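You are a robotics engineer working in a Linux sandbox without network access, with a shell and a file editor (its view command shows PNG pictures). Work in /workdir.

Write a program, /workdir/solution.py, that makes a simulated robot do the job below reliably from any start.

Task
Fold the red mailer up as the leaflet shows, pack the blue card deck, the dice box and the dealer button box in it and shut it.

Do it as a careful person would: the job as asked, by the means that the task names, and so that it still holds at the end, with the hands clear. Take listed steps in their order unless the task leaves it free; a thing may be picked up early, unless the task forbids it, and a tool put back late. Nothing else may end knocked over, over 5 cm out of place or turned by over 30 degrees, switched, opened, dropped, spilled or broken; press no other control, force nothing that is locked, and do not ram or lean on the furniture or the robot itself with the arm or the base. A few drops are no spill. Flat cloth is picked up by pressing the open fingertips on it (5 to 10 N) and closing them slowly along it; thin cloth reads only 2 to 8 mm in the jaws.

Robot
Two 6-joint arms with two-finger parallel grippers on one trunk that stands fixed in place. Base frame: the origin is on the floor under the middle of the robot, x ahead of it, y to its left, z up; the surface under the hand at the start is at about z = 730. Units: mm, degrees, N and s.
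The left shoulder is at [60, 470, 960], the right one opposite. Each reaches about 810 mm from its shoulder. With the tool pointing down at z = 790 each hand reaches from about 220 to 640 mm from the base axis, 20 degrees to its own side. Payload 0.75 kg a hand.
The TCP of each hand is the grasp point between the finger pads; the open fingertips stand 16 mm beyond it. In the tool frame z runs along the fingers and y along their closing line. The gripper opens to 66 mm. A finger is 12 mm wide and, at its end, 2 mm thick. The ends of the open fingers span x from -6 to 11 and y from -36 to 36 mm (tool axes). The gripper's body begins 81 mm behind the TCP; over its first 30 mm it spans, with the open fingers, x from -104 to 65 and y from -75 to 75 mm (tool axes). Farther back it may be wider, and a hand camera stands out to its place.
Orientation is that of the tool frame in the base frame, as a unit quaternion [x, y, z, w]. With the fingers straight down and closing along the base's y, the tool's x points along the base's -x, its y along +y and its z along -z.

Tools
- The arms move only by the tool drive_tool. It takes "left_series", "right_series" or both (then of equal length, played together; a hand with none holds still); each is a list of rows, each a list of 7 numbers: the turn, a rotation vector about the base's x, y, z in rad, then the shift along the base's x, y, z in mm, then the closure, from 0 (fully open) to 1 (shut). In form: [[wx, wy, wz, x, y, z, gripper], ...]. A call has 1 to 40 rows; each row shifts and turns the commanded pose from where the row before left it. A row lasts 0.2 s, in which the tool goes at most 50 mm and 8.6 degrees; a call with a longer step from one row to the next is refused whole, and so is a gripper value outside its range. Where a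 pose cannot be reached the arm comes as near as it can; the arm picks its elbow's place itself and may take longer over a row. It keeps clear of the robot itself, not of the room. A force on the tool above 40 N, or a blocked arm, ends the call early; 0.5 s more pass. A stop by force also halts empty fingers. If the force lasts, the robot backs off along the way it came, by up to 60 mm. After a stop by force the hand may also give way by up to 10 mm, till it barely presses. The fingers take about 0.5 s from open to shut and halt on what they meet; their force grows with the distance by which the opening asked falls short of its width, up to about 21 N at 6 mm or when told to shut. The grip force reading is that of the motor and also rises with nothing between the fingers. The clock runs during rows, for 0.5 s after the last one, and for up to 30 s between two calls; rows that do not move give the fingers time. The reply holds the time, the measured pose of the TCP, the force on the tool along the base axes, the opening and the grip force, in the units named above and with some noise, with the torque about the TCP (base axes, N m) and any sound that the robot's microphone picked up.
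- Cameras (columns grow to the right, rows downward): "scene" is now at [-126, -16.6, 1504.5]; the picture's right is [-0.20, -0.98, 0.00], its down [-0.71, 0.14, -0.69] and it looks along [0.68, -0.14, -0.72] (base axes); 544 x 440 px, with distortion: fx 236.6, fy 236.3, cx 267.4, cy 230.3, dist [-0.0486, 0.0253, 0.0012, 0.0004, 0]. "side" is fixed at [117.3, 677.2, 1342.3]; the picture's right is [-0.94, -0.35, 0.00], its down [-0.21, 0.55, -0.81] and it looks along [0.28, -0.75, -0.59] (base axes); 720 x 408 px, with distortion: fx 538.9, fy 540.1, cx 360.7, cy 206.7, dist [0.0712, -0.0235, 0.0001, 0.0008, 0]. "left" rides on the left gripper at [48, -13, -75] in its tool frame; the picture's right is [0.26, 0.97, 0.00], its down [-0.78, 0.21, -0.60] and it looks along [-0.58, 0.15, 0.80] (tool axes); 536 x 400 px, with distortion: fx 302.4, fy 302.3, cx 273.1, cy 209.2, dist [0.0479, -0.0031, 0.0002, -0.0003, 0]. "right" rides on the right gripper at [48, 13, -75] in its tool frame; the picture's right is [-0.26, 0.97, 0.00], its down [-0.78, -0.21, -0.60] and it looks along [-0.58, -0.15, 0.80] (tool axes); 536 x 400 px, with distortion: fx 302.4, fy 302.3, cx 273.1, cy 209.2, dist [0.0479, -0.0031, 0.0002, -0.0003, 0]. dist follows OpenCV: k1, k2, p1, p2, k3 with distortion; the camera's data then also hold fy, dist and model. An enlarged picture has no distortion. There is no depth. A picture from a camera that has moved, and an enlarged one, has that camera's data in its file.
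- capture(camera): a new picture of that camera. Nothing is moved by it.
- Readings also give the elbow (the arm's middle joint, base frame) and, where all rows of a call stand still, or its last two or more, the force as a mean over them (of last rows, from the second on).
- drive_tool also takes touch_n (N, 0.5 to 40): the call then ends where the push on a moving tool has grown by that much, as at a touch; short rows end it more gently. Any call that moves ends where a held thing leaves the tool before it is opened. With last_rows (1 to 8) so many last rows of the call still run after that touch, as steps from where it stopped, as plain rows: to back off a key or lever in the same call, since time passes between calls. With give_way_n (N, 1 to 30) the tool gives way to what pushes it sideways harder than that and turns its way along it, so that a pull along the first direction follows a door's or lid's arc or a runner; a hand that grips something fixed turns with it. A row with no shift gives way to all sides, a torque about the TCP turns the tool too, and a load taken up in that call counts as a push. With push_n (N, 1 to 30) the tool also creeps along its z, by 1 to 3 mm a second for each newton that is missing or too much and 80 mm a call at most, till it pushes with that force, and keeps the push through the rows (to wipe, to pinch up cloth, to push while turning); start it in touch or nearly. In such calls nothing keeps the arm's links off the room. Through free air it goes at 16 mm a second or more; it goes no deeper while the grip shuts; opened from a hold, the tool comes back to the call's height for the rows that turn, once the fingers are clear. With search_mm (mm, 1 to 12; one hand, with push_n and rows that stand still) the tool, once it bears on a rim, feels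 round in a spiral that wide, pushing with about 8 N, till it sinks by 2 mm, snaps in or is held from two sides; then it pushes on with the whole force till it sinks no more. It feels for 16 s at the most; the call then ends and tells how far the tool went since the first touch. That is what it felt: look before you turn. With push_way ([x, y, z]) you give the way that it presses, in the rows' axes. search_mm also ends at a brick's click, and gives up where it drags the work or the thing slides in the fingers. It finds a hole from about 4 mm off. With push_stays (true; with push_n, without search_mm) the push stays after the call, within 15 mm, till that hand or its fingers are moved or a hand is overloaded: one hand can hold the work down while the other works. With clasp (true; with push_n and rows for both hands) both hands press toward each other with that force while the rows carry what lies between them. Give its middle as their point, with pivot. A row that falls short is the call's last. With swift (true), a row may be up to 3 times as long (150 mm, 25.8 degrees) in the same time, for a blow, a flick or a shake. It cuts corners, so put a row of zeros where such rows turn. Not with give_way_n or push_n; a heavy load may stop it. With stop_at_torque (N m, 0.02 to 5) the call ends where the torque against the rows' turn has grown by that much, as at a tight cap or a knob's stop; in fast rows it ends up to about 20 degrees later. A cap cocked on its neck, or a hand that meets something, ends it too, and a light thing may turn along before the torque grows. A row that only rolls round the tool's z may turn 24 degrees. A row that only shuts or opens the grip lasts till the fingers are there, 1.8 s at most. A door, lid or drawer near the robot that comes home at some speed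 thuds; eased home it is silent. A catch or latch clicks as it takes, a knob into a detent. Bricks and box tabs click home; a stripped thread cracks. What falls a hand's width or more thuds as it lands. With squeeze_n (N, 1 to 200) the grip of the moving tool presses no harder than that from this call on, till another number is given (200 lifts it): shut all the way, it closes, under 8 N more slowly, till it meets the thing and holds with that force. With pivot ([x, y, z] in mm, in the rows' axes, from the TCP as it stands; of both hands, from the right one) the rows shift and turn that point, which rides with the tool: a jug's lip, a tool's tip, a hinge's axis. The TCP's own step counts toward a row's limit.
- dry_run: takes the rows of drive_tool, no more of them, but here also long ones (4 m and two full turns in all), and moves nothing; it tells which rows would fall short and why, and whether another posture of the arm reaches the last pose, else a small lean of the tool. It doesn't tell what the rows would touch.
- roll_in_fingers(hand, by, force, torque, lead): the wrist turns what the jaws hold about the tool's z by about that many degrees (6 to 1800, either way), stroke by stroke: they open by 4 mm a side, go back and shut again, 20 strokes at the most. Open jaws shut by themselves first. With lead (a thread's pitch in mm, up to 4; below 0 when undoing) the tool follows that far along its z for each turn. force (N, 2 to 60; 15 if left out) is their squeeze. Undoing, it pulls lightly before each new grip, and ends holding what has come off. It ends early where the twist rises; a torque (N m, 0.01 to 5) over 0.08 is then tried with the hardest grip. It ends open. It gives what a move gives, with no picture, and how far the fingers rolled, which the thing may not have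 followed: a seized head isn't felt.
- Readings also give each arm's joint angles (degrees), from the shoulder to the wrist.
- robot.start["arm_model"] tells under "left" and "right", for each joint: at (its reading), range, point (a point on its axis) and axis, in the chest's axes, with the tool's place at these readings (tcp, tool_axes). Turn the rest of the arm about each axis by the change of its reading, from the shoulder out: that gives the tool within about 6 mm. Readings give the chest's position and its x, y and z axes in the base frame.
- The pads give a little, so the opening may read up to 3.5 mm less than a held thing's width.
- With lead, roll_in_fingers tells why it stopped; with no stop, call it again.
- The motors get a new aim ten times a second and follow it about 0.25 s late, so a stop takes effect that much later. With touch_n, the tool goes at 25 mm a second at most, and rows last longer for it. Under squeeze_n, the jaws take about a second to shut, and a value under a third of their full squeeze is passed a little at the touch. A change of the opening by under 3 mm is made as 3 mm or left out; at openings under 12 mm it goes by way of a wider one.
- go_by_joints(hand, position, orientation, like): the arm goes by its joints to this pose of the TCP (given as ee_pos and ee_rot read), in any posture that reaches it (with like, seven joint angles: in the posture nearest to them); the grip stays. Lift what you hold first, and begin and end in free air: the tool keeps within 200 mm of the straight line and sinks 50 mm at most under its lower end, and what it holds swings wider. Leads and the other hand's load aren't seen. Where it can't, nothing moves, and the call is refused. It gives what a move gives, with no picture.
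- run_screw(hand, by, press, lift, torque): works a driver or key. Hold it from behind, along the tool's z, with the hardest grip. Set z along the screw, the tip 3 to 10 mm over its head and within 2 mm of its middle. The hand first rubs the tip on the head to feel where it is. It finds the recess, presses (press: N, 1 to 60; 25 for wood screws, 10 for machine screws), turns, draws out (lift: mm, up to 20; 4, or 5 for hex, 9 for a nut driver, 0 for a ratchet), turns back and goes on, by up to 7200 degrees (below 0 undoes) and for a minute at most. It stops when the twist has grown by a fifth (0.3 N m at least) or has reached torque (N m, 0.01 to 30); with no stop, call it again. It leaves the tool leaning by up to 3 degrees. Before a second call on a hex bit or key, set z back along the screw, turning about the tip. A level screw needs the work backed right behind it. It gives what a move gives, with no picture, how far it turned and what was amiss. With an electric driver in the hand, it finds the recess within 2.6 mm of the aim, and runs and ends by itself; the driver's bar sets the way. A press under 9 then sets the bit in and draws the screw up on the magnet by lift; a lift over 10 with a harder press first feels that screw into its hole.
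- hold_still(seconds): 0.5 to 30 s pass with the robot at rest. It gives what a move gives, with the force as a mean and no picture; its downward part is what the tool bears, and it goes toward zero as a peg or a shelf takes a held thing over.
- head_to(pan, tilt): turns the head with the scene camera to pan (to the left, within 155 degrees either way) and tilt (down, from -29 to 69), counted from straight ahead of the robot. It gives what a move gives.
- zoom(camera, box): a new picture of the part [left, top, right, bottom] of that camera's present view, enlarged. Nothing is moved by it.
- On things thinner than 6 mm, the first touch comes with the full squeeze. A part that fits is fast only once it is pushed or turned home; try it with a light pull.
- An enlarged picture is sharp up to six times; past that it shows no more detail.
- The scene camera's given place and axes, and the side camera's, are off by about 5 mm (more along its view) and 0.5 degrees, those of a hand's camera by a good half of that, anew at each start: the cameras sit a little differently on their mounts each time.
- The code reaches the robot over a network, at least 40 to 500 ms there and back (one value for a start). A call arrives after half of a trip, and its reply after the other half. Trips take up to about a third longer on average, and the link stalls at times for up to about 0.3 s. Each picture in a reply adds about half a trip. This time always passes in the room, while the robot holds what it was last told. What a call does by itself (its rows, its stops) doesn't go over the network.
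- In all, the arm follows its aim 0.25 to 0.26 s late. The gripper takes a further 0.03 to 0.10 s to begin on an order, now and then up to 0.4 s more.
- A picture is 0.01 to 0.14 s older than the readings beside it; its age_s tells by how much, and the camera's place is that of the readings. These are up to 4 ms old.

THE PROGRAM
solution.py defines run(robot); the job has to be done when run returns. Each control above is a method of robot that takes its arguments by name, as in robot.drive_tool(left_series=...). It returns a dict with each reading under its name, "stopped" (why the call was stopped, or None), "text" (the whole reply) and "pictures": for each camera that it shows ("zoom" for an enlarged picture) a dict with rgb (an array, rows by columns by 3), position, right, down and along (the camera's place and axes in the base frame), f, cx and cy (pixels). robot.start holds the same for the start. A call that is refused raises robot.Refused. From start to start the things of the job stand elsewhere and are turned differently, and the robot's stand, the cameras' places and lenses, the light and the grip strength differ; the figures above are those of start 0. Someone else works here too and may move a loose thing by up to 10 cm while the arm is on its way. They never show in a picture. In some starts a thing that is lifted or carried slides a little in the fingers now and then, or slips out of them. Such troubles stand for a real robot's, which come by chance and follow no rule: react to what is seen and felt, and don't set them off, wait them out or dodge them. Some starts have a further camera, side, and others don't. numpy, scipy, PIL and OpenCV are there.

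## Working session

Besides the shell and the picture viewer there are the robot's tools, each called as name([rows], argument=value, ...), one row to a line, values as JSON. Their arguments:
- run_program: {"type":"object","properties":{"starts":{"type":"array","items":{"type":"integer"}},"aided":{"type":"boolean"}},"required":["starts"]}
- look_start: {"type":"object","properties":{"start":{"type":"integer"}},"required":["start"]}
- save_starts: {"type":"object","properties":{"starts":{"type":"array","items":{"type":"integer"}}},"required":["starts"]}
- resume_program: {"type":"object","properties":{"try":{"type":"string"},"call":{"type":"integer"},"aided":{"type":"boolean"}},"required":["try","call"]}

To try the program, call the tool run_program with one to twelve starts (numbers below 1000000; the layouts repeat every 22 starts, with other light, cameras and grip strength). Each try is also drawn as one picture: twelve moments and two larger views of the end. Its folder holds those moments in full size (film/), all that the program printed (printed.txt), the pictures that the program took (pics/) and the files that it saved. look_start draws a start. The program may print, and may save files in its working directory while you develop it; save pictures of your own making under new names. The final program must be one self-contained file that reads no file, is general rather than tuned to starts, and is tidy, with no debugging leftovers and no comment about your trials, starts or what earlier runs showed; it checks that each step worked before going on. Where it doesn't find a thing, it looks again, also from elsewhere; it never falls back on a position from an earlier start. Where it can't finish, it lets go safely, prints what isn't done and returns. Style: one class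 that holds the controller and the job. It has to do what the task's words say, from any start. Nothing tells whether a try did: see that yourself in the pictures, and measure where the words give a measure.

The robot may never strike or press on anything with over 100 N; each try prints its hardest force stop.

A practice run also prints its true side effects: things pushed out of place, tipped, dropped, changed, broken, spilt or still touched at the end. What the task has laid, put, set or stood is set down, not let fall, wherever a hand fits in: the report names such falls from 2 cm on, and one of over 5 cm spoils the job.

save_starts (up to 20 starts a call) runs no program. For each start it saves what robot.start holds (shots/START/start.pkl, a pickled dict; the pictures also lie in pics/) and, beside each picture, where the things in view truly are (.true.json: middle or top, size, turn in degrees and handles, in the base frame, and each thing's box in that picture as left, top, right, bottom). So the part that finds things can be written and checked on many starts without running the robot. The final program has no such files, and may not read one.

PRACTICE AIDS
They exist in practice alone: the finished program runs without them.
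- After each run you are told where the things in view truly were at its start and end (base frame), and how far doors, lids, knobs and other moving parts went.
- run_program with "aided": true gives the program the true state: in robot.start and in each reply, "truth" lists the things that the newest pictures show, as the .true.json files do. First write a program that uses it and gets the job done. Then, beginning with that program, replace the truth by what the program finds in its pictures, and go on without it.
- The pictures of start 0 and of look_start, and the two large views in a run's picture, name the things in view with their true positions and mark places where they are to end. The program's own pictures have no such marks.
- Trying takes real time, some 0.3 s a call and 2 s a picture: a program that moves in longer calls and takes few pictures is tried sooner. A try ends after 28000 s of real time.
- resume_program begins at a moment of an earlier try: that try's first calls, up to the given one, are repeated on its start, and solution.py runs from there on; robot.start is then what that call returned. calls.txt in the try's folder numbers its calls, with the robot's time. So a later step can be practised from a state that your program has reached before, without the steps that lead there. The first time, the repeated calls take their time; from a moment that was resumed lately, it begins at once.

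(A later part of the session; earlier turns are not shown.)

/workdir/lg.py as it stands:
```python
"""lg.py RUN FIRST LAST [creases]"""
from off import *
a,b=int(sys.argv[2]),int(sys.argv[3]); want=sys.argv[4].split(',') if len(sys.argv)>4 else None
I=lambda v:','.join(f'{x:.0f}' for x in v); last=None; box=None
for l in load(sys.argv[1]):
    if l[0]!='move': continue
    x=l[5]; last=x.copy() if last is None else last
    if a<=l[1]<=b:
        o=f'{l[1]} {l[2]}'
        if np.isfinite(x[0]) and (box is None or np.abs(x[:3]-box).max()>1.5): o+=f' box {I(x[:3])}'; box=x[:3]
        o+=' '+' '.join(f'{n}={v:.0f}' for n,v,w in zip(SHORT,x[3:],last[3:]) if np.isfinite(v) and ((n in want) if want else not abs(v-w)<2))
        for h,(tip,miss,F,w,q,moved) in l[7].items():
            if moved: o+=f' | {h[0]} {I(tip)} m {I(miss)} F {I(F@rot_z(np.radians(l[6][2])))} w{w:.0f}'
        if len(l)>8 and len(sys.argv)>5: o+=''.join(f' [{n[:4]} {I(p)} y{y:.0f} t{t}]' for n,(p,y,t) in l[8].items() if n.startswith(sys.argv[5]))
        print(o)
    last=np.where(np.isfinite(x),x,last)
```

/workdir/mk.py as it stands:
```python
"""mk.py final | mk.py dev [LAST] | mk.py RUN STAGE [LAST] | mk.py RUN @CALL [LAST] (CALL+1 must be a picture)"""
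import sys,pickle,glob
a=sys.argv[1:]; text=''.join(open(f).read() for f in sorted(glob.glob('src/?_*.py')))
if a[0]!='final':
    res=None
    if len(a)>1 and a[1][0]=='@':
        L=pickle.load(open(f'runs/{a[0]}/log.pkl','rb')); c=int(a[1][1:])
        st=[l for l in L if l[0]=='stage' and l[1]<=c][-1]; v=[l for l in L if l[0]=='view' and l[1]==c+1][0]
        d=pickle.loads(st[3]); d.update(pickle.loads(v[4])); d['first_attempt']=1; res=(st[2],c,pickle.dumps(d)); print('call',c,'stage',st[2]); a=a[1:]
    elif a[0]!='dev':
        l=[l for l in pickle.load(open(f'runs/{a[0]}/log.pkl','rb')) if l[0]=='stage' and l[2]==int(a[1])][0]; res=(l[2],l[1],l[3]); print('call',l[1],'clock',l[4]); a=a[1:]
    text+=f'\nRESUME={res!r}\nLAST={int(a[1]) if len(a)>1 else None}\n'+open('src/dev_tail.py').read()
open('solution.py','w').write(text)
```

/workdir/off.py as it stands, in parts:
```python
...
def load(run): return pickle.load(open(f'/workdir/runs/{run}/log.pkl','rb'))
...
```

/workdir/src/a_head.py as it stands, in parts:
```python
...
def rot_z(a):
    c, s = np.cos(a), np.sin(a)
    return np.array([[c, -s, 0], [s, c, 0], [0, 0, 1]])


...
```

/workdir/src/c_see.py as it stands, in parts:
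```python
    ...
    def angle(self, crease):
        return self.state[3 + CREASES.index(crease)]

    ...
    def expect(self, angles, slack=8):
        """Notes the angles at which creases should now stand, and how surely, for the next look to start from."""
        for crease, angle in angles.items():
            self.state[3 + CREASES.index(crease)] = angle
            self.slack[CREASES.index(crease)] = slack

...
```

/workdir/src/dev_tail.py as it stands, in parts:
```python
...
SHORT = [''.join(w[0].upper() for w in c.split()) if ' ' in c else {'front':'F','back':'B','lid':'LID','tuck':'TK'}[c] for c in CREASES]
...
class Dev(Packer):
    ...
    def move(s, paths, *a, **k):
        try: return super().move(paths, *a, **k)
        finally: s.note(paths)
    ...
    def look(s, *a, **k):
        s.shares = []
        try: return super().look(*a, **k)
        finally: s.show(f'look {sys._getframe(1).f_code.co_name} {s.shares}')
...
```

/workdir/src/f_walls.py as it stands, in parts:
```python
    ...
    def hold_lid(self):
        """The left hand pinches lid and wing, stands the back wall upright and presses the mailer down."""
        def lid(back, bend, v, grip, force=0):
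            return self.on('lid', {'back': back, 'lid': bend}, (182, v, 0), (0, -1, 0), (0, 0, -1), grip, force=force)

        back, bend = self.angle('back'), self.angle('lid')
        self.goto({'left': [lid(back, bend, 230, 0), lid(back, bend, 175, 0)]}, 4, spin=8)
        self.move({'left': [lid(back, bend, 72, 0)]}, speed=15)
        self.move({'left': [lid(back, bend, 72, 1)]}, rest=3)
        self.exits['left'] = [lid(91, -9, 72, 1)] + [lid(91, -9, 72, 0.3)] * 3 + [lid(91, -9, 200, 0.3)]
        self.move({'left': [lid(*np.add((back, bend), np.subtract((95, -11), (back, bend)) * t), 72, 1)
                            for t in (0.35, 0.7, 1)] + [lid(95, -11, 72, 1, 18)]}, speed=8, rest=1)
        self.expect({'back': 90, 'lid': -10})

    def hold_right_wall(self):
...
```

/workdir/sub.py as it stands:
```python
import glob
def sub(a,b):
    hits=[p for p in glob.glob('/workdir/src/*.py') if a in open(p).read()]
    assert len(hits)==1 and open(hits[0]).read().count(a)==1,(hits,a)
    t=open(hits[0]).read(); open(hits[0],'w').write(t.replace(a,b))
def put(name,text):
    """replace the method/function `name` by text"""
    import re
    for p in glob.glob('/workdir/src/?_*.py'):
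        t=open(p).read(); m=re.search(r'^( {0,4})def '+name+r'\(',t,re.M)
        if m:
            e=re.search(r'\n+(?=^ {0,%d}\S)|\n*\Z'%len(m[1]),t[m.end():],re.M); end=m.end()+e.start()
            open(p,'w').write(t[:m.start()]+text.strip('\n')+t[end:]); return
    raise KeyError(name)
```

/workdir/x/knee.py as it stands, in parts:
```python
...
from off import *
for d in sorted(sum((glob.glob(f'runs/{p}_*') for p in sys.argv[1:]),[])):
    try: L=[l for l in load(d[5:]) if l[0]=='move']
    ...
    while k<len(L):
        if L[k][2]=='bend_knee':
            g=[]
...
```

```bash
cd /workdir && grep -n "PANELS = " -A24 src/a_head.py; python - <<'E'
from off import *
rows=[]
for d in sorted(sum((glob.glob(f'runs/{p}_*') for p in ('059','063','064','070')),[])):
    L=[l for l in load(d[5:]) if l[0]=='move']
    g=[l for l in L if l[2]=='bend_knee' and l[7]['right'][5]][:3]
    if len(g)<3: continue
    G=lambda l,n:l[5][3+SHORT.index(n)]
    t=g[0][7]['left'][0]; M=rot_z(np.radians(g[0][6][2]))
    e=np.r_[g[0][5][:2]-g[0][6][:2],0]@M
    rows.append((G(g[0],'B'),G(g[1],'B'),G(g[0],'LID'),G(g[1],'RO'),G(g[1],'RT'),G(g[1],'RI'),G(g[2],'RT'),G(g[2],'RI'),g[0][6][3+SHORT.index('B')],g[0][6][3+SHORT.index('LID')],e[0],t[0],t[2],d[5:]))
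for r in sorted(rows): print('B %.1f %.1f LID %.1f | RO %.1f RT %.0f RI %.0f | RT %.0f RI %.0f | seen B %.1f LID %.1f du %.1f tip %.1f %.1f %s'%r)
E
```

```text
144:PANELS = blank_panels()
145-CREASES = list(PANELS)[1:]
146-CARD = 3.0
147-
148-
149-def fold(angles):
150-    """Each panel's turn and shift in the mailer's axes, for crease angles in degrees."""
151-    placed = {}
152-    for name, (parent, point, axis, _) in PANELS.items():
153-        R0, p0 = placed[parent] if parent else (np.eye(3), UP * CARD / 2)
154-        R = turn(np.radians(angles.get(name, 0)) * np.array([*axis, 0.0]))
155-        point = np.array([*point, 0.0])
156-        placed[name] = R0 @ R, p0 + R0 @ (point - R @ point)
157-    return placed
158-
159-
160-def outline_samples(pitch=4.0):
161-    """Short pieces of all outlines: their panel, middle, half length, outward normal and if they show the flutes."""
162-    pieces = []
163-    for k, (name, (_, _, _, outline)) in enumerate(PANELS.items()):
164-        corners = np.array(outline, 'f4')
165-        sense = np.sign(cv2.contourArea(corners, True))
166-        for a, b in zip(corners, np.roll(corners, -1, 0)):
167-            n = int(np.ceil(np.linalg.norm(b - a) / pitch))
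168-            for t in (np.arange(n) + 0.5) / n:
B 87.5 87.4 LID -4.6 | RO 90.0 RT 4 RI 18 | RT 75 RI 32 | seen B 86.5 LID -4.1 du 0.7 tip 68.9 124.5 059_start12
B 87.7 87.8 LID -4.6 | RO 90.3 RT 5 RI 19 | RT 76 RI 32 | seen B 87.3 LID -5.0 du -0.3 tip 69.0 122.3 064_start32
B 88.1 88.2 LID -5.1 | RO 90.4 RT 7 RI 20 | RT 81 RI 30 | seen B 86.9 LID -4.1 du 4.9 tip 68.3 121.8 070_start49
B 88.4 88.5 LID -5.6 | RO 90.3 RT 5 RI 17 | RT 83 RI 28 | seen B 87.9 LID -5.2 du -4.4 tip 68.3 121.4 059_start3
B 88.5 88.6 LID -5.4 | RO 90.3 RT 4 RI 19 | RT 79 RI 32 | seen B 88.0 LID -5.0 du 1.8 tip 67.8 122.4 070_start60
B 88.6 88.5 LID -5.5 | RO 90.3 RT 5 RI 21 | RT 75 RI 33 | seen B 87.4 LID -4.4 du -0.3 tip 67.9 124.1 059_start15
B 88.7 88.7 LID -5.7 | RO 90.4 RT 6 RI 20 | RT 80 RI 29 | seen B 87.9 LID -5.3 du -2.3 tip 67.8 124.0 064_start22
B 88.7 88.8 LID -5.8 | RO 90.3 RT 5 RI 18 | RT 78 RI 29 | seen B 88.4 LID -6.0 du 0.9 tip 66.9 122.2 059_start14
B 88.9 89.0 LID -6.1 | RO 90.3 RT 4 RI 18 | RT 78 RI 32 | seen B 88.5 LID -5.7 du -5.7 tip 67.8 125.2 063_start19
B 89.2 89.2 LID -5.1 | RO 90.3 RT 6 RI 16 | RT 83 RI 24 | seen B 88.8 LID -4.8 du -0.1 tip 66.6 125.6 070_start51
B 89.3 89.4 LID -5.9 | RO 90.4 RT 5 RI 18 | RT 80 RI 28 | seen B 88.9 LID -5.9 du 4.8 tip 67.9 124.4 063_start5
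B 89.4 89.4 LID -6.5 | RO 90.4 RT 7 RI 20 | RT 86 RI 28 | seen B 88.8 LID -5.9 du 0.1 tip 66.2 125.2 063_start16
B 89.5 89.5 LID -6.2 | RO 90.4 RT 6 RI 20 | RT 78 RI 32 | seen B 88.6 LID -5.7 du -1.2 tip 67.1 122.2 064_start40
B 89.5 89.6 LID -6.0 | RO 90.0 RT 3 RI 18 | RT 75 RI 34 | seen B 88.7 LID -5.2 du -2.4 tip 66.2 125.5 064_start34
B 89.6 89.6 LID -6.1 | RO 90.4 RT 6 RI 19 | RT 78 RI 31 | seen B 89.6 LID -6.5 du 1.6 tip 66.1 125.4 070_start50
B 89.6 89.8 LID -6.1 | RO 90.3 RT 4 RI 18 | RT 82 RI 29 | seen B 88.8 LID -5.5 du 3.8 tip 64.7 124.8 064_start35
B 89.7 89.8 LID -5.9 | RO 90.2 RT 4 RI 18 | RT 75 RI 32 | seen B 89.3 LID -6.2 du -1.5 tip 66.5 126.0 070_start61
B 89.8 89.9 LID -6.3 | RO 90.3 RT 5 RI 20 | RT 76 RI 34 | seen B 89.2 LID -6.0 du -9.9 tip 66.2 125.3 064_start26
B 89.9 89.9 LID -6.9 | RO 90.0 RT 4 RI 18 | RT 75 RI 34 | seen B 89.4 LID -6.6 du -4.7 tip 66.1 124.4 070_start63
B 90.4 90.3 LID -6.6 | RO 90.4 RT 6 RI 15 | RT 80 RI 30 | seen B 90.2 LID -7.0 du -1.2 tip 63.8 124.9 070_start55
B 90.4 90.4 LID -6.6 | RO 90.4 RT 8 RI 20 | RT 85 RI 27 | seen B 89.6 LID -6.0 du -1.4 tip 64.2 125.3 059_start2
B 90.4 90.5 LID -7.0 | RO 90.4 RT 6 RI 20 | RT 81 RI 29 | seen B 89.2 LID -5.8 du -0.8 tip 64.8 122.9 063_start18
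B 90.5 90.6 LID -7.6 | RO 90.4 RT 6 RI 20 | RT 79 RI 31 | seen B 90.0 LID -7.4 du 0.9 tip 65.1 125.4 063_start6
B 90.5 90.7 LID -6.4 | RO 90.4 RT 5 RI 20 | RT 81 RI 30 | seen B 89.9 LID -5.9 du -4.8 tip 65.1 125.6 064_start25
B 90.6 90.6 LID -6.9 | RO 90.3 RT 5 RI 18 | RT 80 RI 29 | seen B 90.1 LID -6.3 du -1.7 tip 65.2 124.0 059_start7
B 90.7 90.7 LID -7.8 | RO 90.4 RT 7 RI 19 | RT 87 RI 26 | seen B 90.0 LID -6.8 du -2.9 tip 63.7 125.6 070_start46
B 90.9 91.1 LID -6.8 | RO 90.3 RT 5 RI 19 | RT 77 RI 33 | seen B 90.6 LID -7.2 du 3.0 tip 64.4 124.0 059_start9
B 91.0 91.0 LID -7.9 | RO 90.4 RT 6 RI 17 | RT 86 RI 25 | seen B 90.3 LID -7.9 du 1.6 tip 65.1 125.3 064_start30
B 91.0 91.0 LID -7.5 | RO 90.3 RT 5 RI 17 | RT 80 RI 28 | seen B 90.6 LID -7.5 du 2.7 tip 66.1 125.2 070_start53
B 91.0 91.2 LID -7.2 | RO 90.3 RT 5 RI 18 | RT 68 RI 42 | seen B 90.1 LID -6.4 du 1.7 tip 63.4 125.0 063_start1
B 91.1 91.1 LID -7.9 | RO 90.4 RT 6 RI 19 | RT 81 RI 28 | seen B 90.4 LID -7.3 du 0.5 tip 64.7 126.0 070_start58
B 91.1 91.1 LID -7.7 | RO 90.3 RT 4 RI 19 | RT 67 RI 42 | seen B 90.5 LID -7.6 du -2.2 tip 64.6 124.8 063_start17
B 91.2 91.2 LID -7.9 | RO 90.4 RT 6 RI 18 | RT 82 RI 28 | seen B 90.0 LID -6.6 du -2.1 tip 64.1 127.8 059_start0
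B 91.2 91.3 LID -7.9 | RO 90.4 RT 7 RI 18 | RT 70 RI 44 | seen B 90.2 LID -7.0 du -2.3 tip 63.5 121.5 064_start24
B 91.4 91.4 LID -7.2 | RO 90.3 RT 4 RI 18 | RT 67 RI 43 | seen B 90.7 LID -7.0 du 0.3 tip 64.6 129.8 064_start33
B 91.4 91.8 LID -7.8 | RO 88.6 RT 7 RI 21 | RT 67 RI 44 | seen B 90.5 LID -6.9 du -10.1 tip 63.2 123.2 063_start4
B 92.0 92.1 LID -8.8 | RO 85.9 RT 7 RI 27 | RT 20 RI 94 | seen B 90.8 LID -7.1 du -2.0 tip 63.3 124.2 070_start59
B 92.3 92.2 LID -8.4 | RO 85.7 RT 10 RI 25 | RT 66 RI 44 | seen B 92.0 LID -8.8 du 2.5 tip 62.8 126.9 070_start45
```

```bash
cd /workdir && python - <<'E'
from sub import *
sub('''        self.move({'left': [lid(*np.add((back, bend), np.subtract((95, -11), (back, bend)) * t), 72, 1)
                            for t in (0.35, 0.7, 1)] + [lid(95, -11, 72, 1, 18)]}, speed=8, rest=1)
        self.expect({'back': 90, 'lid': -10})
''','''        aim = 94
        self.move({'left': [lid(*angles, 72, 1) for angles in np.linspace((back, bend), (aim, 84 - aim), 4)[1:]]}, speed=8)
        for _ in range(3):
            self.move({'left': [lid(aim, 84 - aim, 72, 1, 18)]}, speed=8, rest=1)
            self.expect({'back': 89, 'lid': -6})
            self.look()
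            if abs(self.angle('back') - 88.4) < 1.2:
                break
            aim += np.clip(88.4 - self.angle('back'), -3, 3)
''')
sub('''        """The left hand pinches lid and wing, stands the back wall upright and presses the mailer down."""''',
'''        """The left hand pinches lid and wing, stands the back wall just short of upright and presses the mailer down.

        Leaning back, the wall lifts its ear into the side wall's way; leaning in, it is in the way itself."""''')
E
python mk.py 070_start59 @265 10
```

```text
call 265 stage 9
```

resume_program(try="070_start59", call=265, aided=true)

```text
start 59: the program ran to its end; ended at 1518 s after 288 calls; force stops 0; side effects: none; picture: runs/071_start59/film.png
truly, at the start (base frame, mm): red mailer middle [300.0, 2.0, 731.0], turned -113.0 degrees; blue card deck middle [450.0, 235.0, 739.0], turned -122.0 degrees; red mailer inside top [304.0, 0.0, 733.0], turned -113.0 degrees; dice box middle [361.0, -277.0, 739.0], turned -62.0 degrees; dealer button box middle [531.0, -344.0, 738.0], turned -123.0 degrees; red mailer left outer wall middle [351.0, 124.0, 731.0], turned to -0.0 degrees (shut 90.0, open 0.0); red mailer left wall top middle [366.0, 158.0, 731.0], turned to 0.0 degrees (shut 90.0, open 0.0); red mailer left front ear middle [262.0, 149.0, 731.0], turned to -0.0 degrees (shut 90.0, open 0.0); red mailer right lid wing middle [427.0, -173.0, 731.0], turned to 0.0 degrees (shut 90.0, open 0.0); red mailer left inner wall middle [380.0, 192.0, 731.0], turned to 0.0 degrees (shut 90.0, open 0.0); red mailer left back ear middle [431.0, 78.0, 731.0], turned to 0.0 degrees (shut 90.0, open 0.0); red mailer front wall middle [215.0, 37.0, 731.0],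 turned to 0.0 degrees (shut 90.0, open 0.0); red mailer right back ear middle [338.0, -146.0, 731.0], turned to 0.0 degrees (shut 90.0, open 0.0); red mailer back wall middle [386.0, -34.0, 731.0], turned to -0.0 degrees (shut 90.0, open 0.0); red mailer left lid wing middle [514.0, 34.0, 731.0], turned to 0.0 degrees (shut 90.0, open 0.0); red mailer right inner wall middle [220.0, -189.0, 731.0], turned to 0.0 degrees (shut 90.0, open 0.0)
truly, at the end (base frame, mm): red mailer middle [350.0, 6.0, 731.0], turned -83.0 degrees; blue card deck middle [538.0, 401.0, 739.0], turned -90.0 degrees; red mailer inside top [354.0, 6.0, 733.0], turned -83.0 degrees; dice box middle [538.0, -464.0, 739.0], turned 0.0 degrees; dealer button box middle [531.0, -344.0, 738.0], turned -123.0 degrees; red mailer left inner wall middle [325.0, 211.0, 732.0], turned to -0.1 degrees (shut 90.0, open 0.0); red mailer left wall top middle [330.0, 174.0, 732.0], turned to -0.1 degrees (shut 90.0, open 0.0); red mailer right wall top middle [368.0, -137.0, 786.0], turned to 34.7 degrees (shut 90.0, open 0.0); red mailer left lid wing middle [438.0, 130.0, 849.0], turned to 0.7 degrees (shut 90.0, open 0.0); red mailer right inner wall middle [364.0, -107.0, 802.0], turned to 73.9 degrees (shut 90.0, open 0.0); red mailer left outer wall middle [334.0, 137.0, 732.0], turned to 0.3 degrees (shut 90.0, open 0.0); red mailer right outer wall middle [365.0, -115.0, 757.0], turned to 48.1 degrees (shut 90.0, open 0.0); red mailer left back ear middle [382.0, 109.0, 770.0], turned to 81.7 degrees (shut 90.0, open 0.0); red mailer left front ear middle [305.0, 97.0, 765.0], turned to 86.1 degrees (shut 90.0, open 0.0); red mailer right front ear middle [328.0, -95.0, 765.0], turned to 84.1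 degrees (shut 90.0, open 0.0); red mailer right lid wing middle [466.0, -93.0, 849.0], turned to -0.7 degrees (shut 90.0, open 0.0)
truly, parts that move: red mailer left outer wall turns from 90 (shut) to 0 (open) degrees: -0 at the start, -0 to 0.7 on the way, 0.3 at the end; red mailer left wall top turns from 90 (shut) to 0 (open) degrees: 0 at the start, -0.1 to 0 on the way, -0.1 at the end; red mailer left front ear turns from 90 (shut) to 0 (open) degrees: -0 at the start, -69.1 to 166 on the way, 86.1 at the end; red mailer right lid wing turns from 90 (shut) to 0 (open) degrees: 0 at the start, -1.5 to 0.4 on the way, -0.7 at the end; red mailer left inner wall turns from 90 (shut) to 0 (open) degrees: 0 at the start, -0.1 to 0 on the way, -0.1 at the end; red mailer left back ear turns from 90 (shut) to 0 (open) degrees: 0 at the start, -22.5 to 158.5 on the way, 81.7 at the end; red mailer front wall turns from 90 (shut) to 0 (open) degrees: 0 at the start, 0 to 158.6 on the way, 87.3 at the end; red mailer right back ear turns from 90 (shut) to 0 (open) degrees: 0 at the start, -22.5 to 160.1 on the way, 85.3 at the end
FAILED 9 RuntimeError: no attempt worked
```

```bash
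cd /workdir && cat runs/071_start59/say.txt | head -30; python lg.py 071_start59 265 300 F,B,LID,RO,RT,RI | cut -c1-200
```

```text
== 9 the right wall call 265 real 0
 266 t724 look roll_side [0.68] [356.9   4.6   4.5] err [ 1.9 -1.4  0.5] F=88 B=87 LID=-3 TK=17 LFE=87 LBE=80(-3) RFE=85 RBE=90 RO=44(-4) RT=85(+50) RI=22(-52)
 267 t724 look roll_side [0.92] [356.6   4.4   4.5] err [ 1.6 -1.6  0.5] F=88 B=72 LID=-12 TK=17 LFE=87 LBE=83 RFE=86 RBE=85 RO=45(-3) RT=81(+47) RI=24(-50)
 273 t741 look hold_lid [0.94] [356.9   5.4   5.2] err [ 1.9 -1.6  0.2] F=88 B=90 LID=-7 TK=15 LFE=86 LBE=83 RFE=84 RBE=85 RO=44 RT=80 RI=29
 275 t743 look hold_lid [0.9] [357.1   5.3   5.4] err [ 1.1 -1.7  0.4] F=88 B=90 LID=-7 TK=15 LFE=86 LBE=83 RFE=83 RBE=85 RO=44 RT=77 RI=32
 277 t746 look hold_lid [0.91] [357.2   5.1   5.4] err [ 1.2 -1.9  0.4] F=88 B=88 LID=-5 TK=15 LFE=87 LBE=83 RFE=84 RBE=85 RO=44 RT=75 RI=34
 278 t746 look roll_side [0.92] [357.3   5.1   5.5] err [ 1.3 -1.9  0.5] F=88 B=88 LID=-5 TK=15 LFE=87 LBE=83 RFE=84 RBE=85 RO=45 RT=68 RI=41
 305 t831 look roll_side [0.91] [356.3   7.7   9.8] err [ 1.3 -1.3 -0.2] F=87 B=72 LID=-11 TK=17 LFE=86 LBE=83 RFE=86 RBE=86 RO=44(-4) RT=84(+49) RI=22(-52)
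 307 t836 look hover [0.93] [356.3   7.9   9.8] err [ 1.3 -1.1 -0.2] F=87 B=72 LID=-11 TK=18 LFE=87 LBE=83 RFE=86 RBE=86 RO=44(-4) RT=83(+49) RI=22(-52)
 314 t850 look roll_side [0.93] [356.7   1.3   0.3] err [ 1.7 -1.7  0.3] F=88 B=67 LID=-10 TK=14 LFE=86 LBE=83 RFE=85 RBE=84 RO=46(-3) RT=81(+46) RI=25(-49)
 315 t850 look roll_side [0.93] [356.8   1.5   0.3] err [ 1.8 -1.5  0.3] F=88 B=67 LID=-9 TK=14 LFE=87 LBE=83 RFE=83(-4) RBE=83 RO=45(-3) RT=79(+45) RI=28(-46)
 321 t867 look hold_lid [0.93] [355.8   1.8   0.9] err [ 1.8 -1.2 -0.1] F=88 B=89 LID=-5 TK=14 LFE=87 LBE=83 RFE=84 RBE=83 RO=46 RT=77 RI=32
 322 t867 look roll_side [0.94] [355.8   1.7   0.9] err [ 1.8 -1.3 -0.1] F=88 B=89 LID=-6 TK=14 LFE=86 LBE=83 RFE=86 RBE=83 RO=46 RT=74 RI=35
 350 t954 look roll_side [0.92] [355.4   3.7   4.3] err [ 1.4 -1.3  0.3] F=88 B=72 LID=-10 TK=17 LFE=87 LBE=83 RFE=85 RBE=83 RO=44(-3) RT=85(+50) RI=22(-52)
 351 t954 look roll_side [0.92] [355.3   3.9   4.3] err [ 1.3 -1.1  0.3] F=88 B=72 LID=-10 TK=17 LFE=87 LBE=83 RFE=83 RBE=83 RO=44(-4) RT=83(+48) RI=25(-49)
 357 t970 look hold_lid [0.93] [354.5   5.7   5.2] err [ 1.5 -1.3  0.2] F=88 B=89 LID=-6 TK=15 LFE=86 LBE=83 LW=1 RFE=83 RBE=83 RO=45 RT=79 RI=30
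 358 t970 look roll_side [0.93] [354.5   5.6   5.2] err [ 1.5 -1.4  0.2] F=88 B=90 LID=-6 TK=15 LFE=86 LBE=83 LW=1 RFE=83 RBE=83 RO=45 RT=76 RI=33
 385 t1056 look roll_side [0.9] [353.6   7.1   9. ] err [ 1.6 -1.9 -0. ] F=88 B=72 LID=-11 TK=17 LFE=86 LBE=82 LW=1 RFE=85 RBE=86 RO=43(-4) RT=86(+51) RI=21(-53)
 387 t1061 look hover [0.92] [353.5   7.3   9. ] err [ 1.5 -1.7 -0. ] F=88 B=72 LID=-11 TK=17 LFE=87 LBE=83 LW=1 RFE=85 RBE=86(+3) RO=43(-5) RT=86(+52) RI=23(-51)
 395 t1077 look roll_side [0.93] [357.8   1.2   0.9] err [ 1.8 -1.8 -0.1] F=88 B=66 LID=-9 TK=13 LFE=86 LBE=83 LW=1 RFE=85 RBE=84 RO=44(-3) RT=85(+50) RI=22(-52)
 396 t1077 look roll_side [0.91] [357.6   1.2   0.9] err [ 1.6 -1.8 -0.1] F=89 B=66 LID=-8 TK=12 LFE=87 LBE=83 LW=1 RFE=85 RBE=84 RO=45(-3) RT=83(+48) RI=24(-50)
 402 t1094 look hold_lid [0.93] [356.2   2.2   1.4] err [ 1.2 -1.8  0.4] F=88 B=89 LID=-6 TK=15 LFE=86 LBE=83 LW=1 RFE=85 RBE=84 RO=44 RT=81 RI=28
 403 t1094 look roll_side [0.93] [356.4   2.1   1.4] err [ 1.4 -1.9  0.4] F=88 B=90 LID=-6 TK=14 LFE=86 LBE=83 LW=1 RFE=86 RBE=84 RO=45 RT=78 RI=30
 431 t1181 look roll_side [0.93] [355.7   3.9   5.2] err [ 1.7 -2.1  0.2] F=88 B=72 LID=-11 TK=17 LFE=86 LBE=82 LW=1 RFE=87 RBE=83 RO=45(-3) RT=85(+50) RI=22(-52)
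 432 t1181 look roll_side [0.91] [355.7   4.    5.2] err [ 1.7 -2.   0.2] F=88 B=72 LID=-10 TK=16 LFE=86 LBE=83 LW=1 RFE=85 RBE=82 RO=45(-3) RT=82(+47) RI=25(-49)
 438 t1198 look hold_lid [0.91] [355.6   4.1   5.8] err [ 1.6 -1.9  0.8] F=88 B=90 LID=-7 TK=15 LFE=86 LBE=82 LW=1 RFE=83 RBE=82 RO=45 RT=80 RI=29
 440 t1200 look hold_lid [0.91] [355.6   4.1   5.8] err [ 1.6 -1.9  0.8] F=88 B=90 LID=-7 TK=15 LFE=86 LBE=82 LW=1 RFE=86 RBE=82 RO=45 RT=78 RI=32
 442 t1202 look hold_lid [0.91] [355.5   4.1   5.8] err [ 1.5 -1.9 -0.2] F=88 B=86 LID=-3 TK=15 LFE=86 LBE=82 LW=1 RFE=85 RBE=82 RO=45 RT=75 RI=34
 443 t1202 look roll_side [0.91] [355.6   4.1   5.8] err [ 1.6 -1.9 -0.2] F=88 B=86 LID=-3 TK=15 LFE=86 LBE=82 LW=1 RFE=85 RBE=82 RO=45 RT=71 RI=38
 471 t1289 look roll_side [0.91] [354.8   6.4   9.8] err [ 1.8 -1.6 -0.2] F=87 B=72 LID=-8 TK=16 LFE=86 LBE=82 LW=1 RFE=86 RBE=86 RO=46(-4) RT=84(+50) RI=21(-53)
268 hold_lid box 355,6,4 F=88 B=72 LID=-10 | l 107,177,112 m -1,2,-1 F -6,2,6 w66
269 hold_lid F=88 B=72 LID=-10 | l 108,70,115 m -0,-2,2 F -6,4,6 w66
270 hold_lid F=88 B=71 LID=-11 | l 111,70,116 m 3,-2,2 F -3,2,5 w2
271 hold_lid F=88 B=92 LID=-9 | l 62,72,126 m 2,0,2 F 6,-3,-5 w2
272 hold_lid F=88 B=92 LID=-8 | l 64,72,126 m 4,0,2 F 2,1,13 w2
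274 hold_lid F=88 B=92 LID=-8 | l 65,71,125 m 2,-1,1 F 4,-4,12 w2
276 hold_lid F=88 B=90 LID=-7 | l 67,70,126 m 3,-2,1 F -4,2,18 w2
279 bend_knee B=89 LID=-6 RO=48 RT=34 RI=74 | r -10,-259,41 m 1,1,-0 F -5,-1,4 w43
280 bend_knee B=88 LID=-5 RO=64 RT=34 RI=74 | r -9,-104,71 m 2,-1,1 F -6,-4,6 w66
281 bend_knee F=86 B=88 LID=-5 RO=88 RT=36 RI=81 | r -9,-78,49 m 2,-1,1 F -4,-6,4 w48
282 bend_knee F=86 LID=-4 RO=87 RT=34 RI=74 | r -9,-90,67 m 2,-2,-1 F 7,5,-6 w30
283 bend_knee F=86 B=87 LID=-4 RO=90 RT=44 RI=104 | r -11,-87,48 m 0,1,1 F -6,-9,5 w24
284 double_side F=86 B=87 LID=-4 RO=88 RT=45 RI=107 | r -10,-80,14 m 1,0,4 F -4,-8,4 w40
285 double_side box 357,8,5 F=86 B=87 LID=-4 RO=90 RT=58 RI=122 | r -11,-94,10 m -0,0,-1 F 5,9,-2 w8
286 latch_side F=86 LID=-3 RO=90 RT=48 RI=123 | r -13,-95,35 m -2,0,-2 F 2,4,-6 w20
287 latch_side F=86 LID=-3 RO=90 RT=56 RI=123 | r -10,-95,37 m 1,-1,1 F -4,-7,2 w8
288 latch_side F=87 LID=-4 RO=90 RT=61 RI=119 | r -9,-95,25 m 2,-1,3 F -5,-6,24 w8
289 latch_side F=87 LID=-2 RO=90 RT=50 RI=123 | r -12,-97,36 m -1,-2,-0 F -0,1,-6 w20
290 latch_side box 359,7,7 F=87 LID=-2 RO=90 RT=57 RI=122 | r -12,-95,37 m -1,-1,1 F -5,-6,0 w8
291 latch_side F=87 B=86 LID=-3 RO=90 RT=61 RI=119 | r -11,-96,19 m 0,-2,-3 F 0,1,20 w9
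292 latch_side F=85 LID=-3 RO=90 RT=49 RI=122 | r -11,-96,35 m -0,-1,-1 F 1,1,-6 w20
293 latch_side F=85 LID=-2 RO=90 RT=57 RI=122 | r -11,-96,37 m -0,-2,1 F -7,-8,-0 w8
294 latch_side F=85 B=87 LID=-4 RO=90 RT=61 RI=119 | r -12,-96,14 m -1,-2,-8 F 1,1,18 w9
295 latch_side F=85 B=87 LID=-3 RO=90 RT=50 RI=116 | r -11,-93,24 m 1,1,-0 F 4,8,-6 w24
296 latch_side B=86 LID=-2 RO=52 RT=33 RI=74 | r -9,-96,88 m 2,-2,0 F -0,0,-6 w24
297 latch_side F=85 LID=-2 RO=52 RT=33 RI=74 | r -10,-93,89 m 1,-0,1 F -6,-8,2 w0
298 latch_side F=86 LID=-3 RO=49 RT=36 RI=83 | r -10,-93,71 m 1,-1,-1 F -1,-4,21 w0
299 latch_side F=86 LID=-3 RO=49 RT=36 RI=84 | r -10,-92,71 m 1,0,-1 F -3,-4,24 w0
300 latch_side F=86 LID=-4 RO=49 RT=36 RI=84 | r -12,-92,71 m -1,0,-1 F 1,-0,26 w0
```

```bash
cd /workdir && python - <<'E'
from sub import *
sub("        aim = 94\n","        aim = 91.5\n")
sub("""            if abs(self.angle('back') - 88.4) < 1.2:
                break
            aim += np.clip(88.4 - self.angle('back'), -3, 3)
""","""            if abs(self.angle('back') - 88.3) < 1.3:
                break
            aim += np.clip(88.3 - self.angle('back'), -3, 3)
""")
E
python mk.py 070_start59 9 10
```

```text
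call 208 clock 548.8
```

resume_program(try="070_start59", call=208, aided=true)

```text
start 59: the program ran to its end; ended at 697 s after 51 calls; force stops 0; side effects: none; picture: runs/072_start59/film.png
truly, at the start (base frame, mm): red mailer middle [300.0, 2.0, 731.0], turned -113.0 degrees; blue card deck middle [450.0, 235.0, 739.0], turned -122.0 degrees; red mailer inside top [304.0, 0.0, 733.0], turned -113.0 degrees; dice box middle [361.0, -277.0, 739.0], turned -62.0 degrees; dealer button box middle [531.0, -344.0, 738.0], turned -123.0 degrees; red mailer left outer wall middle [351.0, 124.0, 731.0], turned to -0.0 degrees (shut 90.0, open 0.0); red mailer left wall top middle [366.0, 158.0, 731.0], turned to 0.0 degrees (shut 90.0, open 0.0); red mailer left front ear middle [262.0, 149.0, 731.0], turned to -0.0 degrees (shut 90.0, open 0.0); red mailer right lid wing middle [427.0, -173.0, 731.0], turned to 0.0 degrees (shut 90.0, open 0.0); red mailer left inner wall middle [380.0, 192.0, 731.0], turned to 0.0 degrees (shut 90.0, open 0.0); red mailer left back ear middle [431.0, 78.0, 731.0], turned to 0.0 degrees (shut 90.0, open 0.0); red mailer front wall middle [215.0, 37.0, 731.0], turned to 0.0 degrees (shut 90.0, open 0.0); red mailer right back ear middle [338.0, -146.0, 731.0], turned to 0.0 degrees (shut 90.0, open 0.0); red mailer back wall middle [386.0, -34.0, 731.0], turned to -0.0 degrees (shut 90.0, open 0.0); red mailer left lid wing middle [514.0, 34.0, 731.0], turned to 0.0 degrees (shut 90.0, open 0.0); red mailer right inner wall middle [220.0, -189.0, 731.0], turned to 0.0 degrees (shut 90.0, open 0.0)
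truly, at the end (base frame, mm): red mailer middle [361.0, 5.0, 731.0], turned -89.0 degrees; blue card deck middle [538.0, 401.0, 739.0], turned -90.0 degrees; red mailer inside top [365.0, 5.0, 733.0], turned -89.0 degrees; dice box middle [538.0, -464.0, 739.0], turned 0.0 degrees; dealer button box middle [531.0, -344.0, 738.0], turned -123.0 degrees; red mailer left inner wall middle [359.0, 211.0, 732.0], turned to 0.0 degrees (shut 90.0, open 0.0); red mailer left wall top middle [359.0, 175.0, 732.0], turned to -0.0 degrees (shut 90.0, open 0.0); red mailer left lid wing middle [427.0, 118.0, 856.0], turned to 0.2 degrees (shut 90.0, open 0.0); red mailer right lid wing middle [429.0, -107.0, 856.0], turned to 0.3 degrees (shut 90.0, open 0.0); red mailer left outer wall middle [360.0, 137.0, 732.0], turned to 0.4 degrees (shut 90.0, open 0.0); red mailer right wall top middle [362.0, -90.0, 799.0], turned to 93.9 degrees (shut 90.0, open 0.0); red mailer left front ear middle [326.0, 101.0, 765.0], turned to 86.6 degrees (shut 90.0, open 0.0); red mailer right front ear middle [328.0, -91.0, 765.0], turned to 89.5 degrees (shut 90.0, open 0.0); red mailer right outer wall middle [362.0, -94.0, 766.0], turned to 89.6 degrees (shut 90.0, open 0.0); red mailer left back ear middle [392.0, 104.0, 764.0], turned to 82.2 degrees (shut 90.0, open 0.0); red mailer right inner wall middle [362.0, -87.0, 766.0], turned to 85.5 degrees (shut 90.0, open 0.0)
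truly, parts that move: red mailer left outer wall turns from 90 (shut) to 0 (open) degrees: -0 at the start, -0 to 0.4 on the way, 0.4 at the end; red mailer left wall top turns from 90 (shut) to 0 (open) degrees: 0 at the start, 0 to 0 on the way, -0 at the end; red mailer left front ear turns from 90 (shut) to 0 (open) degrees: -0 at the start, -69.1 to 166 on the way, 86.6 at the end; red mailer right lid wing turns from 90 (shut) to 0 (open) degrees: 0 at the start, 0 to 0.4 on the way, 0.3 at the end; red mailer left inner wall turns from 90 (shut) to 0 (open) degrees: 0 at the start, 0 to 0 on the way, 0 at the end; red mailer left back ear turns from 90 (shut) to 0 (open) degrees: 0 at the start, -22.5 to 158.5 on the way, 82.2 at the end; red mailer front wall turns from 90 (shut) to 0 (open) degrees: 0 at the start, 0 to 158.6 on the way, 88 at the end; red mailer right back ear turns from 90 (shut) to 0 (open) degrees: 0 at the start, -22.5 to 160.1 on the way, 89.5 at the end
```

```bash
cd /workdir && cat runs/072_start59/say.txt | cut -c1-170 | head -30; python lg.py 072_start59 234 262 F,B,LID,RO,RT,RI | cut -c1-200
```

```text
== 9 the right wall call 208 real 0
 209 t549 look roll_side [0.97] [359.1   3.9   0.1] err [ 1.1 -1.1  0.1] F=75 B=55 LID=-8 TK=11 LFE=87 LBE=84 RFE=87 RBE=85
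 211 t555 look hover [0.96] [358.9   3.7   0.1] err [ 0.9 -1.3  0.1] F=75 B=55 LID=-9(+4) TK=11(-5) LFE=87 LBE=82 RFE=87 RBE=86(+3)
 224 t600 look crease_flap [0.96] [360.    3.3   0.2] err [ 2.  -1.7  0.2] F=88 B=55 LID=-9(+4) TK=13 LFE=87 LBE=82 RFE=87 RBE=86 RT=2 RI=12
 232 t623 look roll_side [0.96] [361.2   2.8   0.3] err [ 2.2 -1.2  0.3] F=88 B=55 LID=-8(+5) TK=12 LFE=87 LBE=85 RFE=87 RBE=85 RO=35 RT=5(+3) RI=18
 238 t639 look hold_lid [0.96] [361.6   4.1   0.7] err [ 1.6 -0.9 -0.3] F=88 B=89 LID=-6 TK=17 LFE=87 LBE=83 RFE=87 RBE=86 RO=34 RT=3 RI=20(+3)
 239 t639 look roll_side [0.95] [361.5   4.1   0.7] err [ 1.5 -0.9 -0.3] F=88 B=89 LID=-5 TK=17 LFE=87 LBE=83 RFE=87 RBE=86 RO=34 RI=22(+4)
  !! 249 latch_side 1340 ['heard: click, click']
 259 t696 look roll_side [0.95] [362.4   3.5   0.7] err [ 1.4 -1.5 -0.3] F=89 B=90 LID=-9 TK=17 LFE=87 LBE=83 RFE=90 RBE=90 RO=90 RT=87(-7) RI=94(+8)
== END call 259 real 88
234 hold_lid box 359,4,0 B=57 LID=-13 RO=37 RT=1 RI=17 | l 135,73,98 m 1,1,0 F -9,4,6 w66
235 hold_lid B=57 LID=-9 RO=37 RT=1 RI=17 | l 138,72,99 m 3,0,1 F -3,2,4 w2
236 hold_lid B=90 LID=-7 RO=35 RT=1 RI=17 | l 66,75,125 m 3,3,1 F 8,-3,-6 w2
237 hold_lid B=90 LID=-7 RO=35 RT=1 RI=17 | l 65,75,125 m 2,3,1 F 1,1,15 w2
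240 bend_knee B=90 LID=-7 RO=35 RT=1 RI=17 | r -10,-261,40 m 1,-1,-1 F -5,0,5 w43
241 bend_knee B=90 LID=-7 RO=90 RT=4 RI=20 | r -10,-104,69 m 1,-1,-1 F -6,-6,5 w66
242 bend_knee box 360,6,0 F=88 B=90 LID=-7 RO=90 RT=72 RI=37 | r -7,-76,51 m 4,1,3 F -4,-7,4 w50
243 bend_knee F=88 LID=-7 RO=90 RT=53 RI=25 | r -10,-87,69 m 1,1,1 F 5,6,-4 w28
244 bend_knee F=88 B=90 LID=-7 RO=90 RT=100 RI=41 | r -11,-85,50 m 0,3,3 F -4,-10,6 w24
245 double_side F=88 B=90 LID=-7 RO=89 RT=98 RI=53 | r -9,-78,15 m 2,2,5 F -2,-4,6 w40
246 double_side F=87 B=90 LID=-7 RO=90 RT=70 RI=110 | r -8,-94,15 m 3,-0,4 F 3,6,0 w8
247 latch_side F=87 B=90 LID=-7 RO=90 RT=70 RI=109 | r -10,-96,34 m 1,-1,-2 F 2,3,-4 w20
248 latch_side F=87 B=90 LID=-7 RO=90 RT=70 RI=110 | r -10,-95,35 m 1,-1,-1 F -2,-5,1 w8
249 latch_side F=87 B=90 LID=-7 RO=90 RT=81 RI=99 | r -9,-95,17 m 2,-1,-5 F 0,-0,13 w9
250 latch_side F=88 B=91 LID=-7 RO=90 RT=81 RI=98 | r -10,-96,23 m 1,-1,-1 F 4,8,-5 w24
251 latch_side F=88 LID=-7 RO=90 RT=81 RI=98 | r -12,-96,86 m -1,-1,-2 F -0,1,-6 w24
252 latch_side F=88 LID=-7 RO=90 RT=81 RI=98 | r -11,-94,87 m -0,-2,-1 F -4,-6,2 w0
253 latch_side F=88 LID=-7 RO=90 RT=81 RI=98 | r -11,-92,88 m 0,1,0 F -5,-9,1 w0
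254 latch_side F=88 LID=-7 RO=90 RT=95 RI=86 | r -10,-92,70 m 0,0,-2 F -1,-2,20 w0
255 release B=91 LID=-8 RO=90 RT=94 RI=86 | r -12,-92,93 m -0,1,-2 F -0,-0,-5 w0
256 retire F=88 B=91 LID=-8 | r -64,-403,185 m 2,1,1 F 7,3,-0 w0
257 release F=88 B=91 LID=-10 RT=94 | l 69,201,122 m 2,3,-2 F 6,-2,-8 w46
258 retire RO=90 RT=94 RI=86 | l -54,399,182 m 3,2,-2 F 7,-1,0 w46
```

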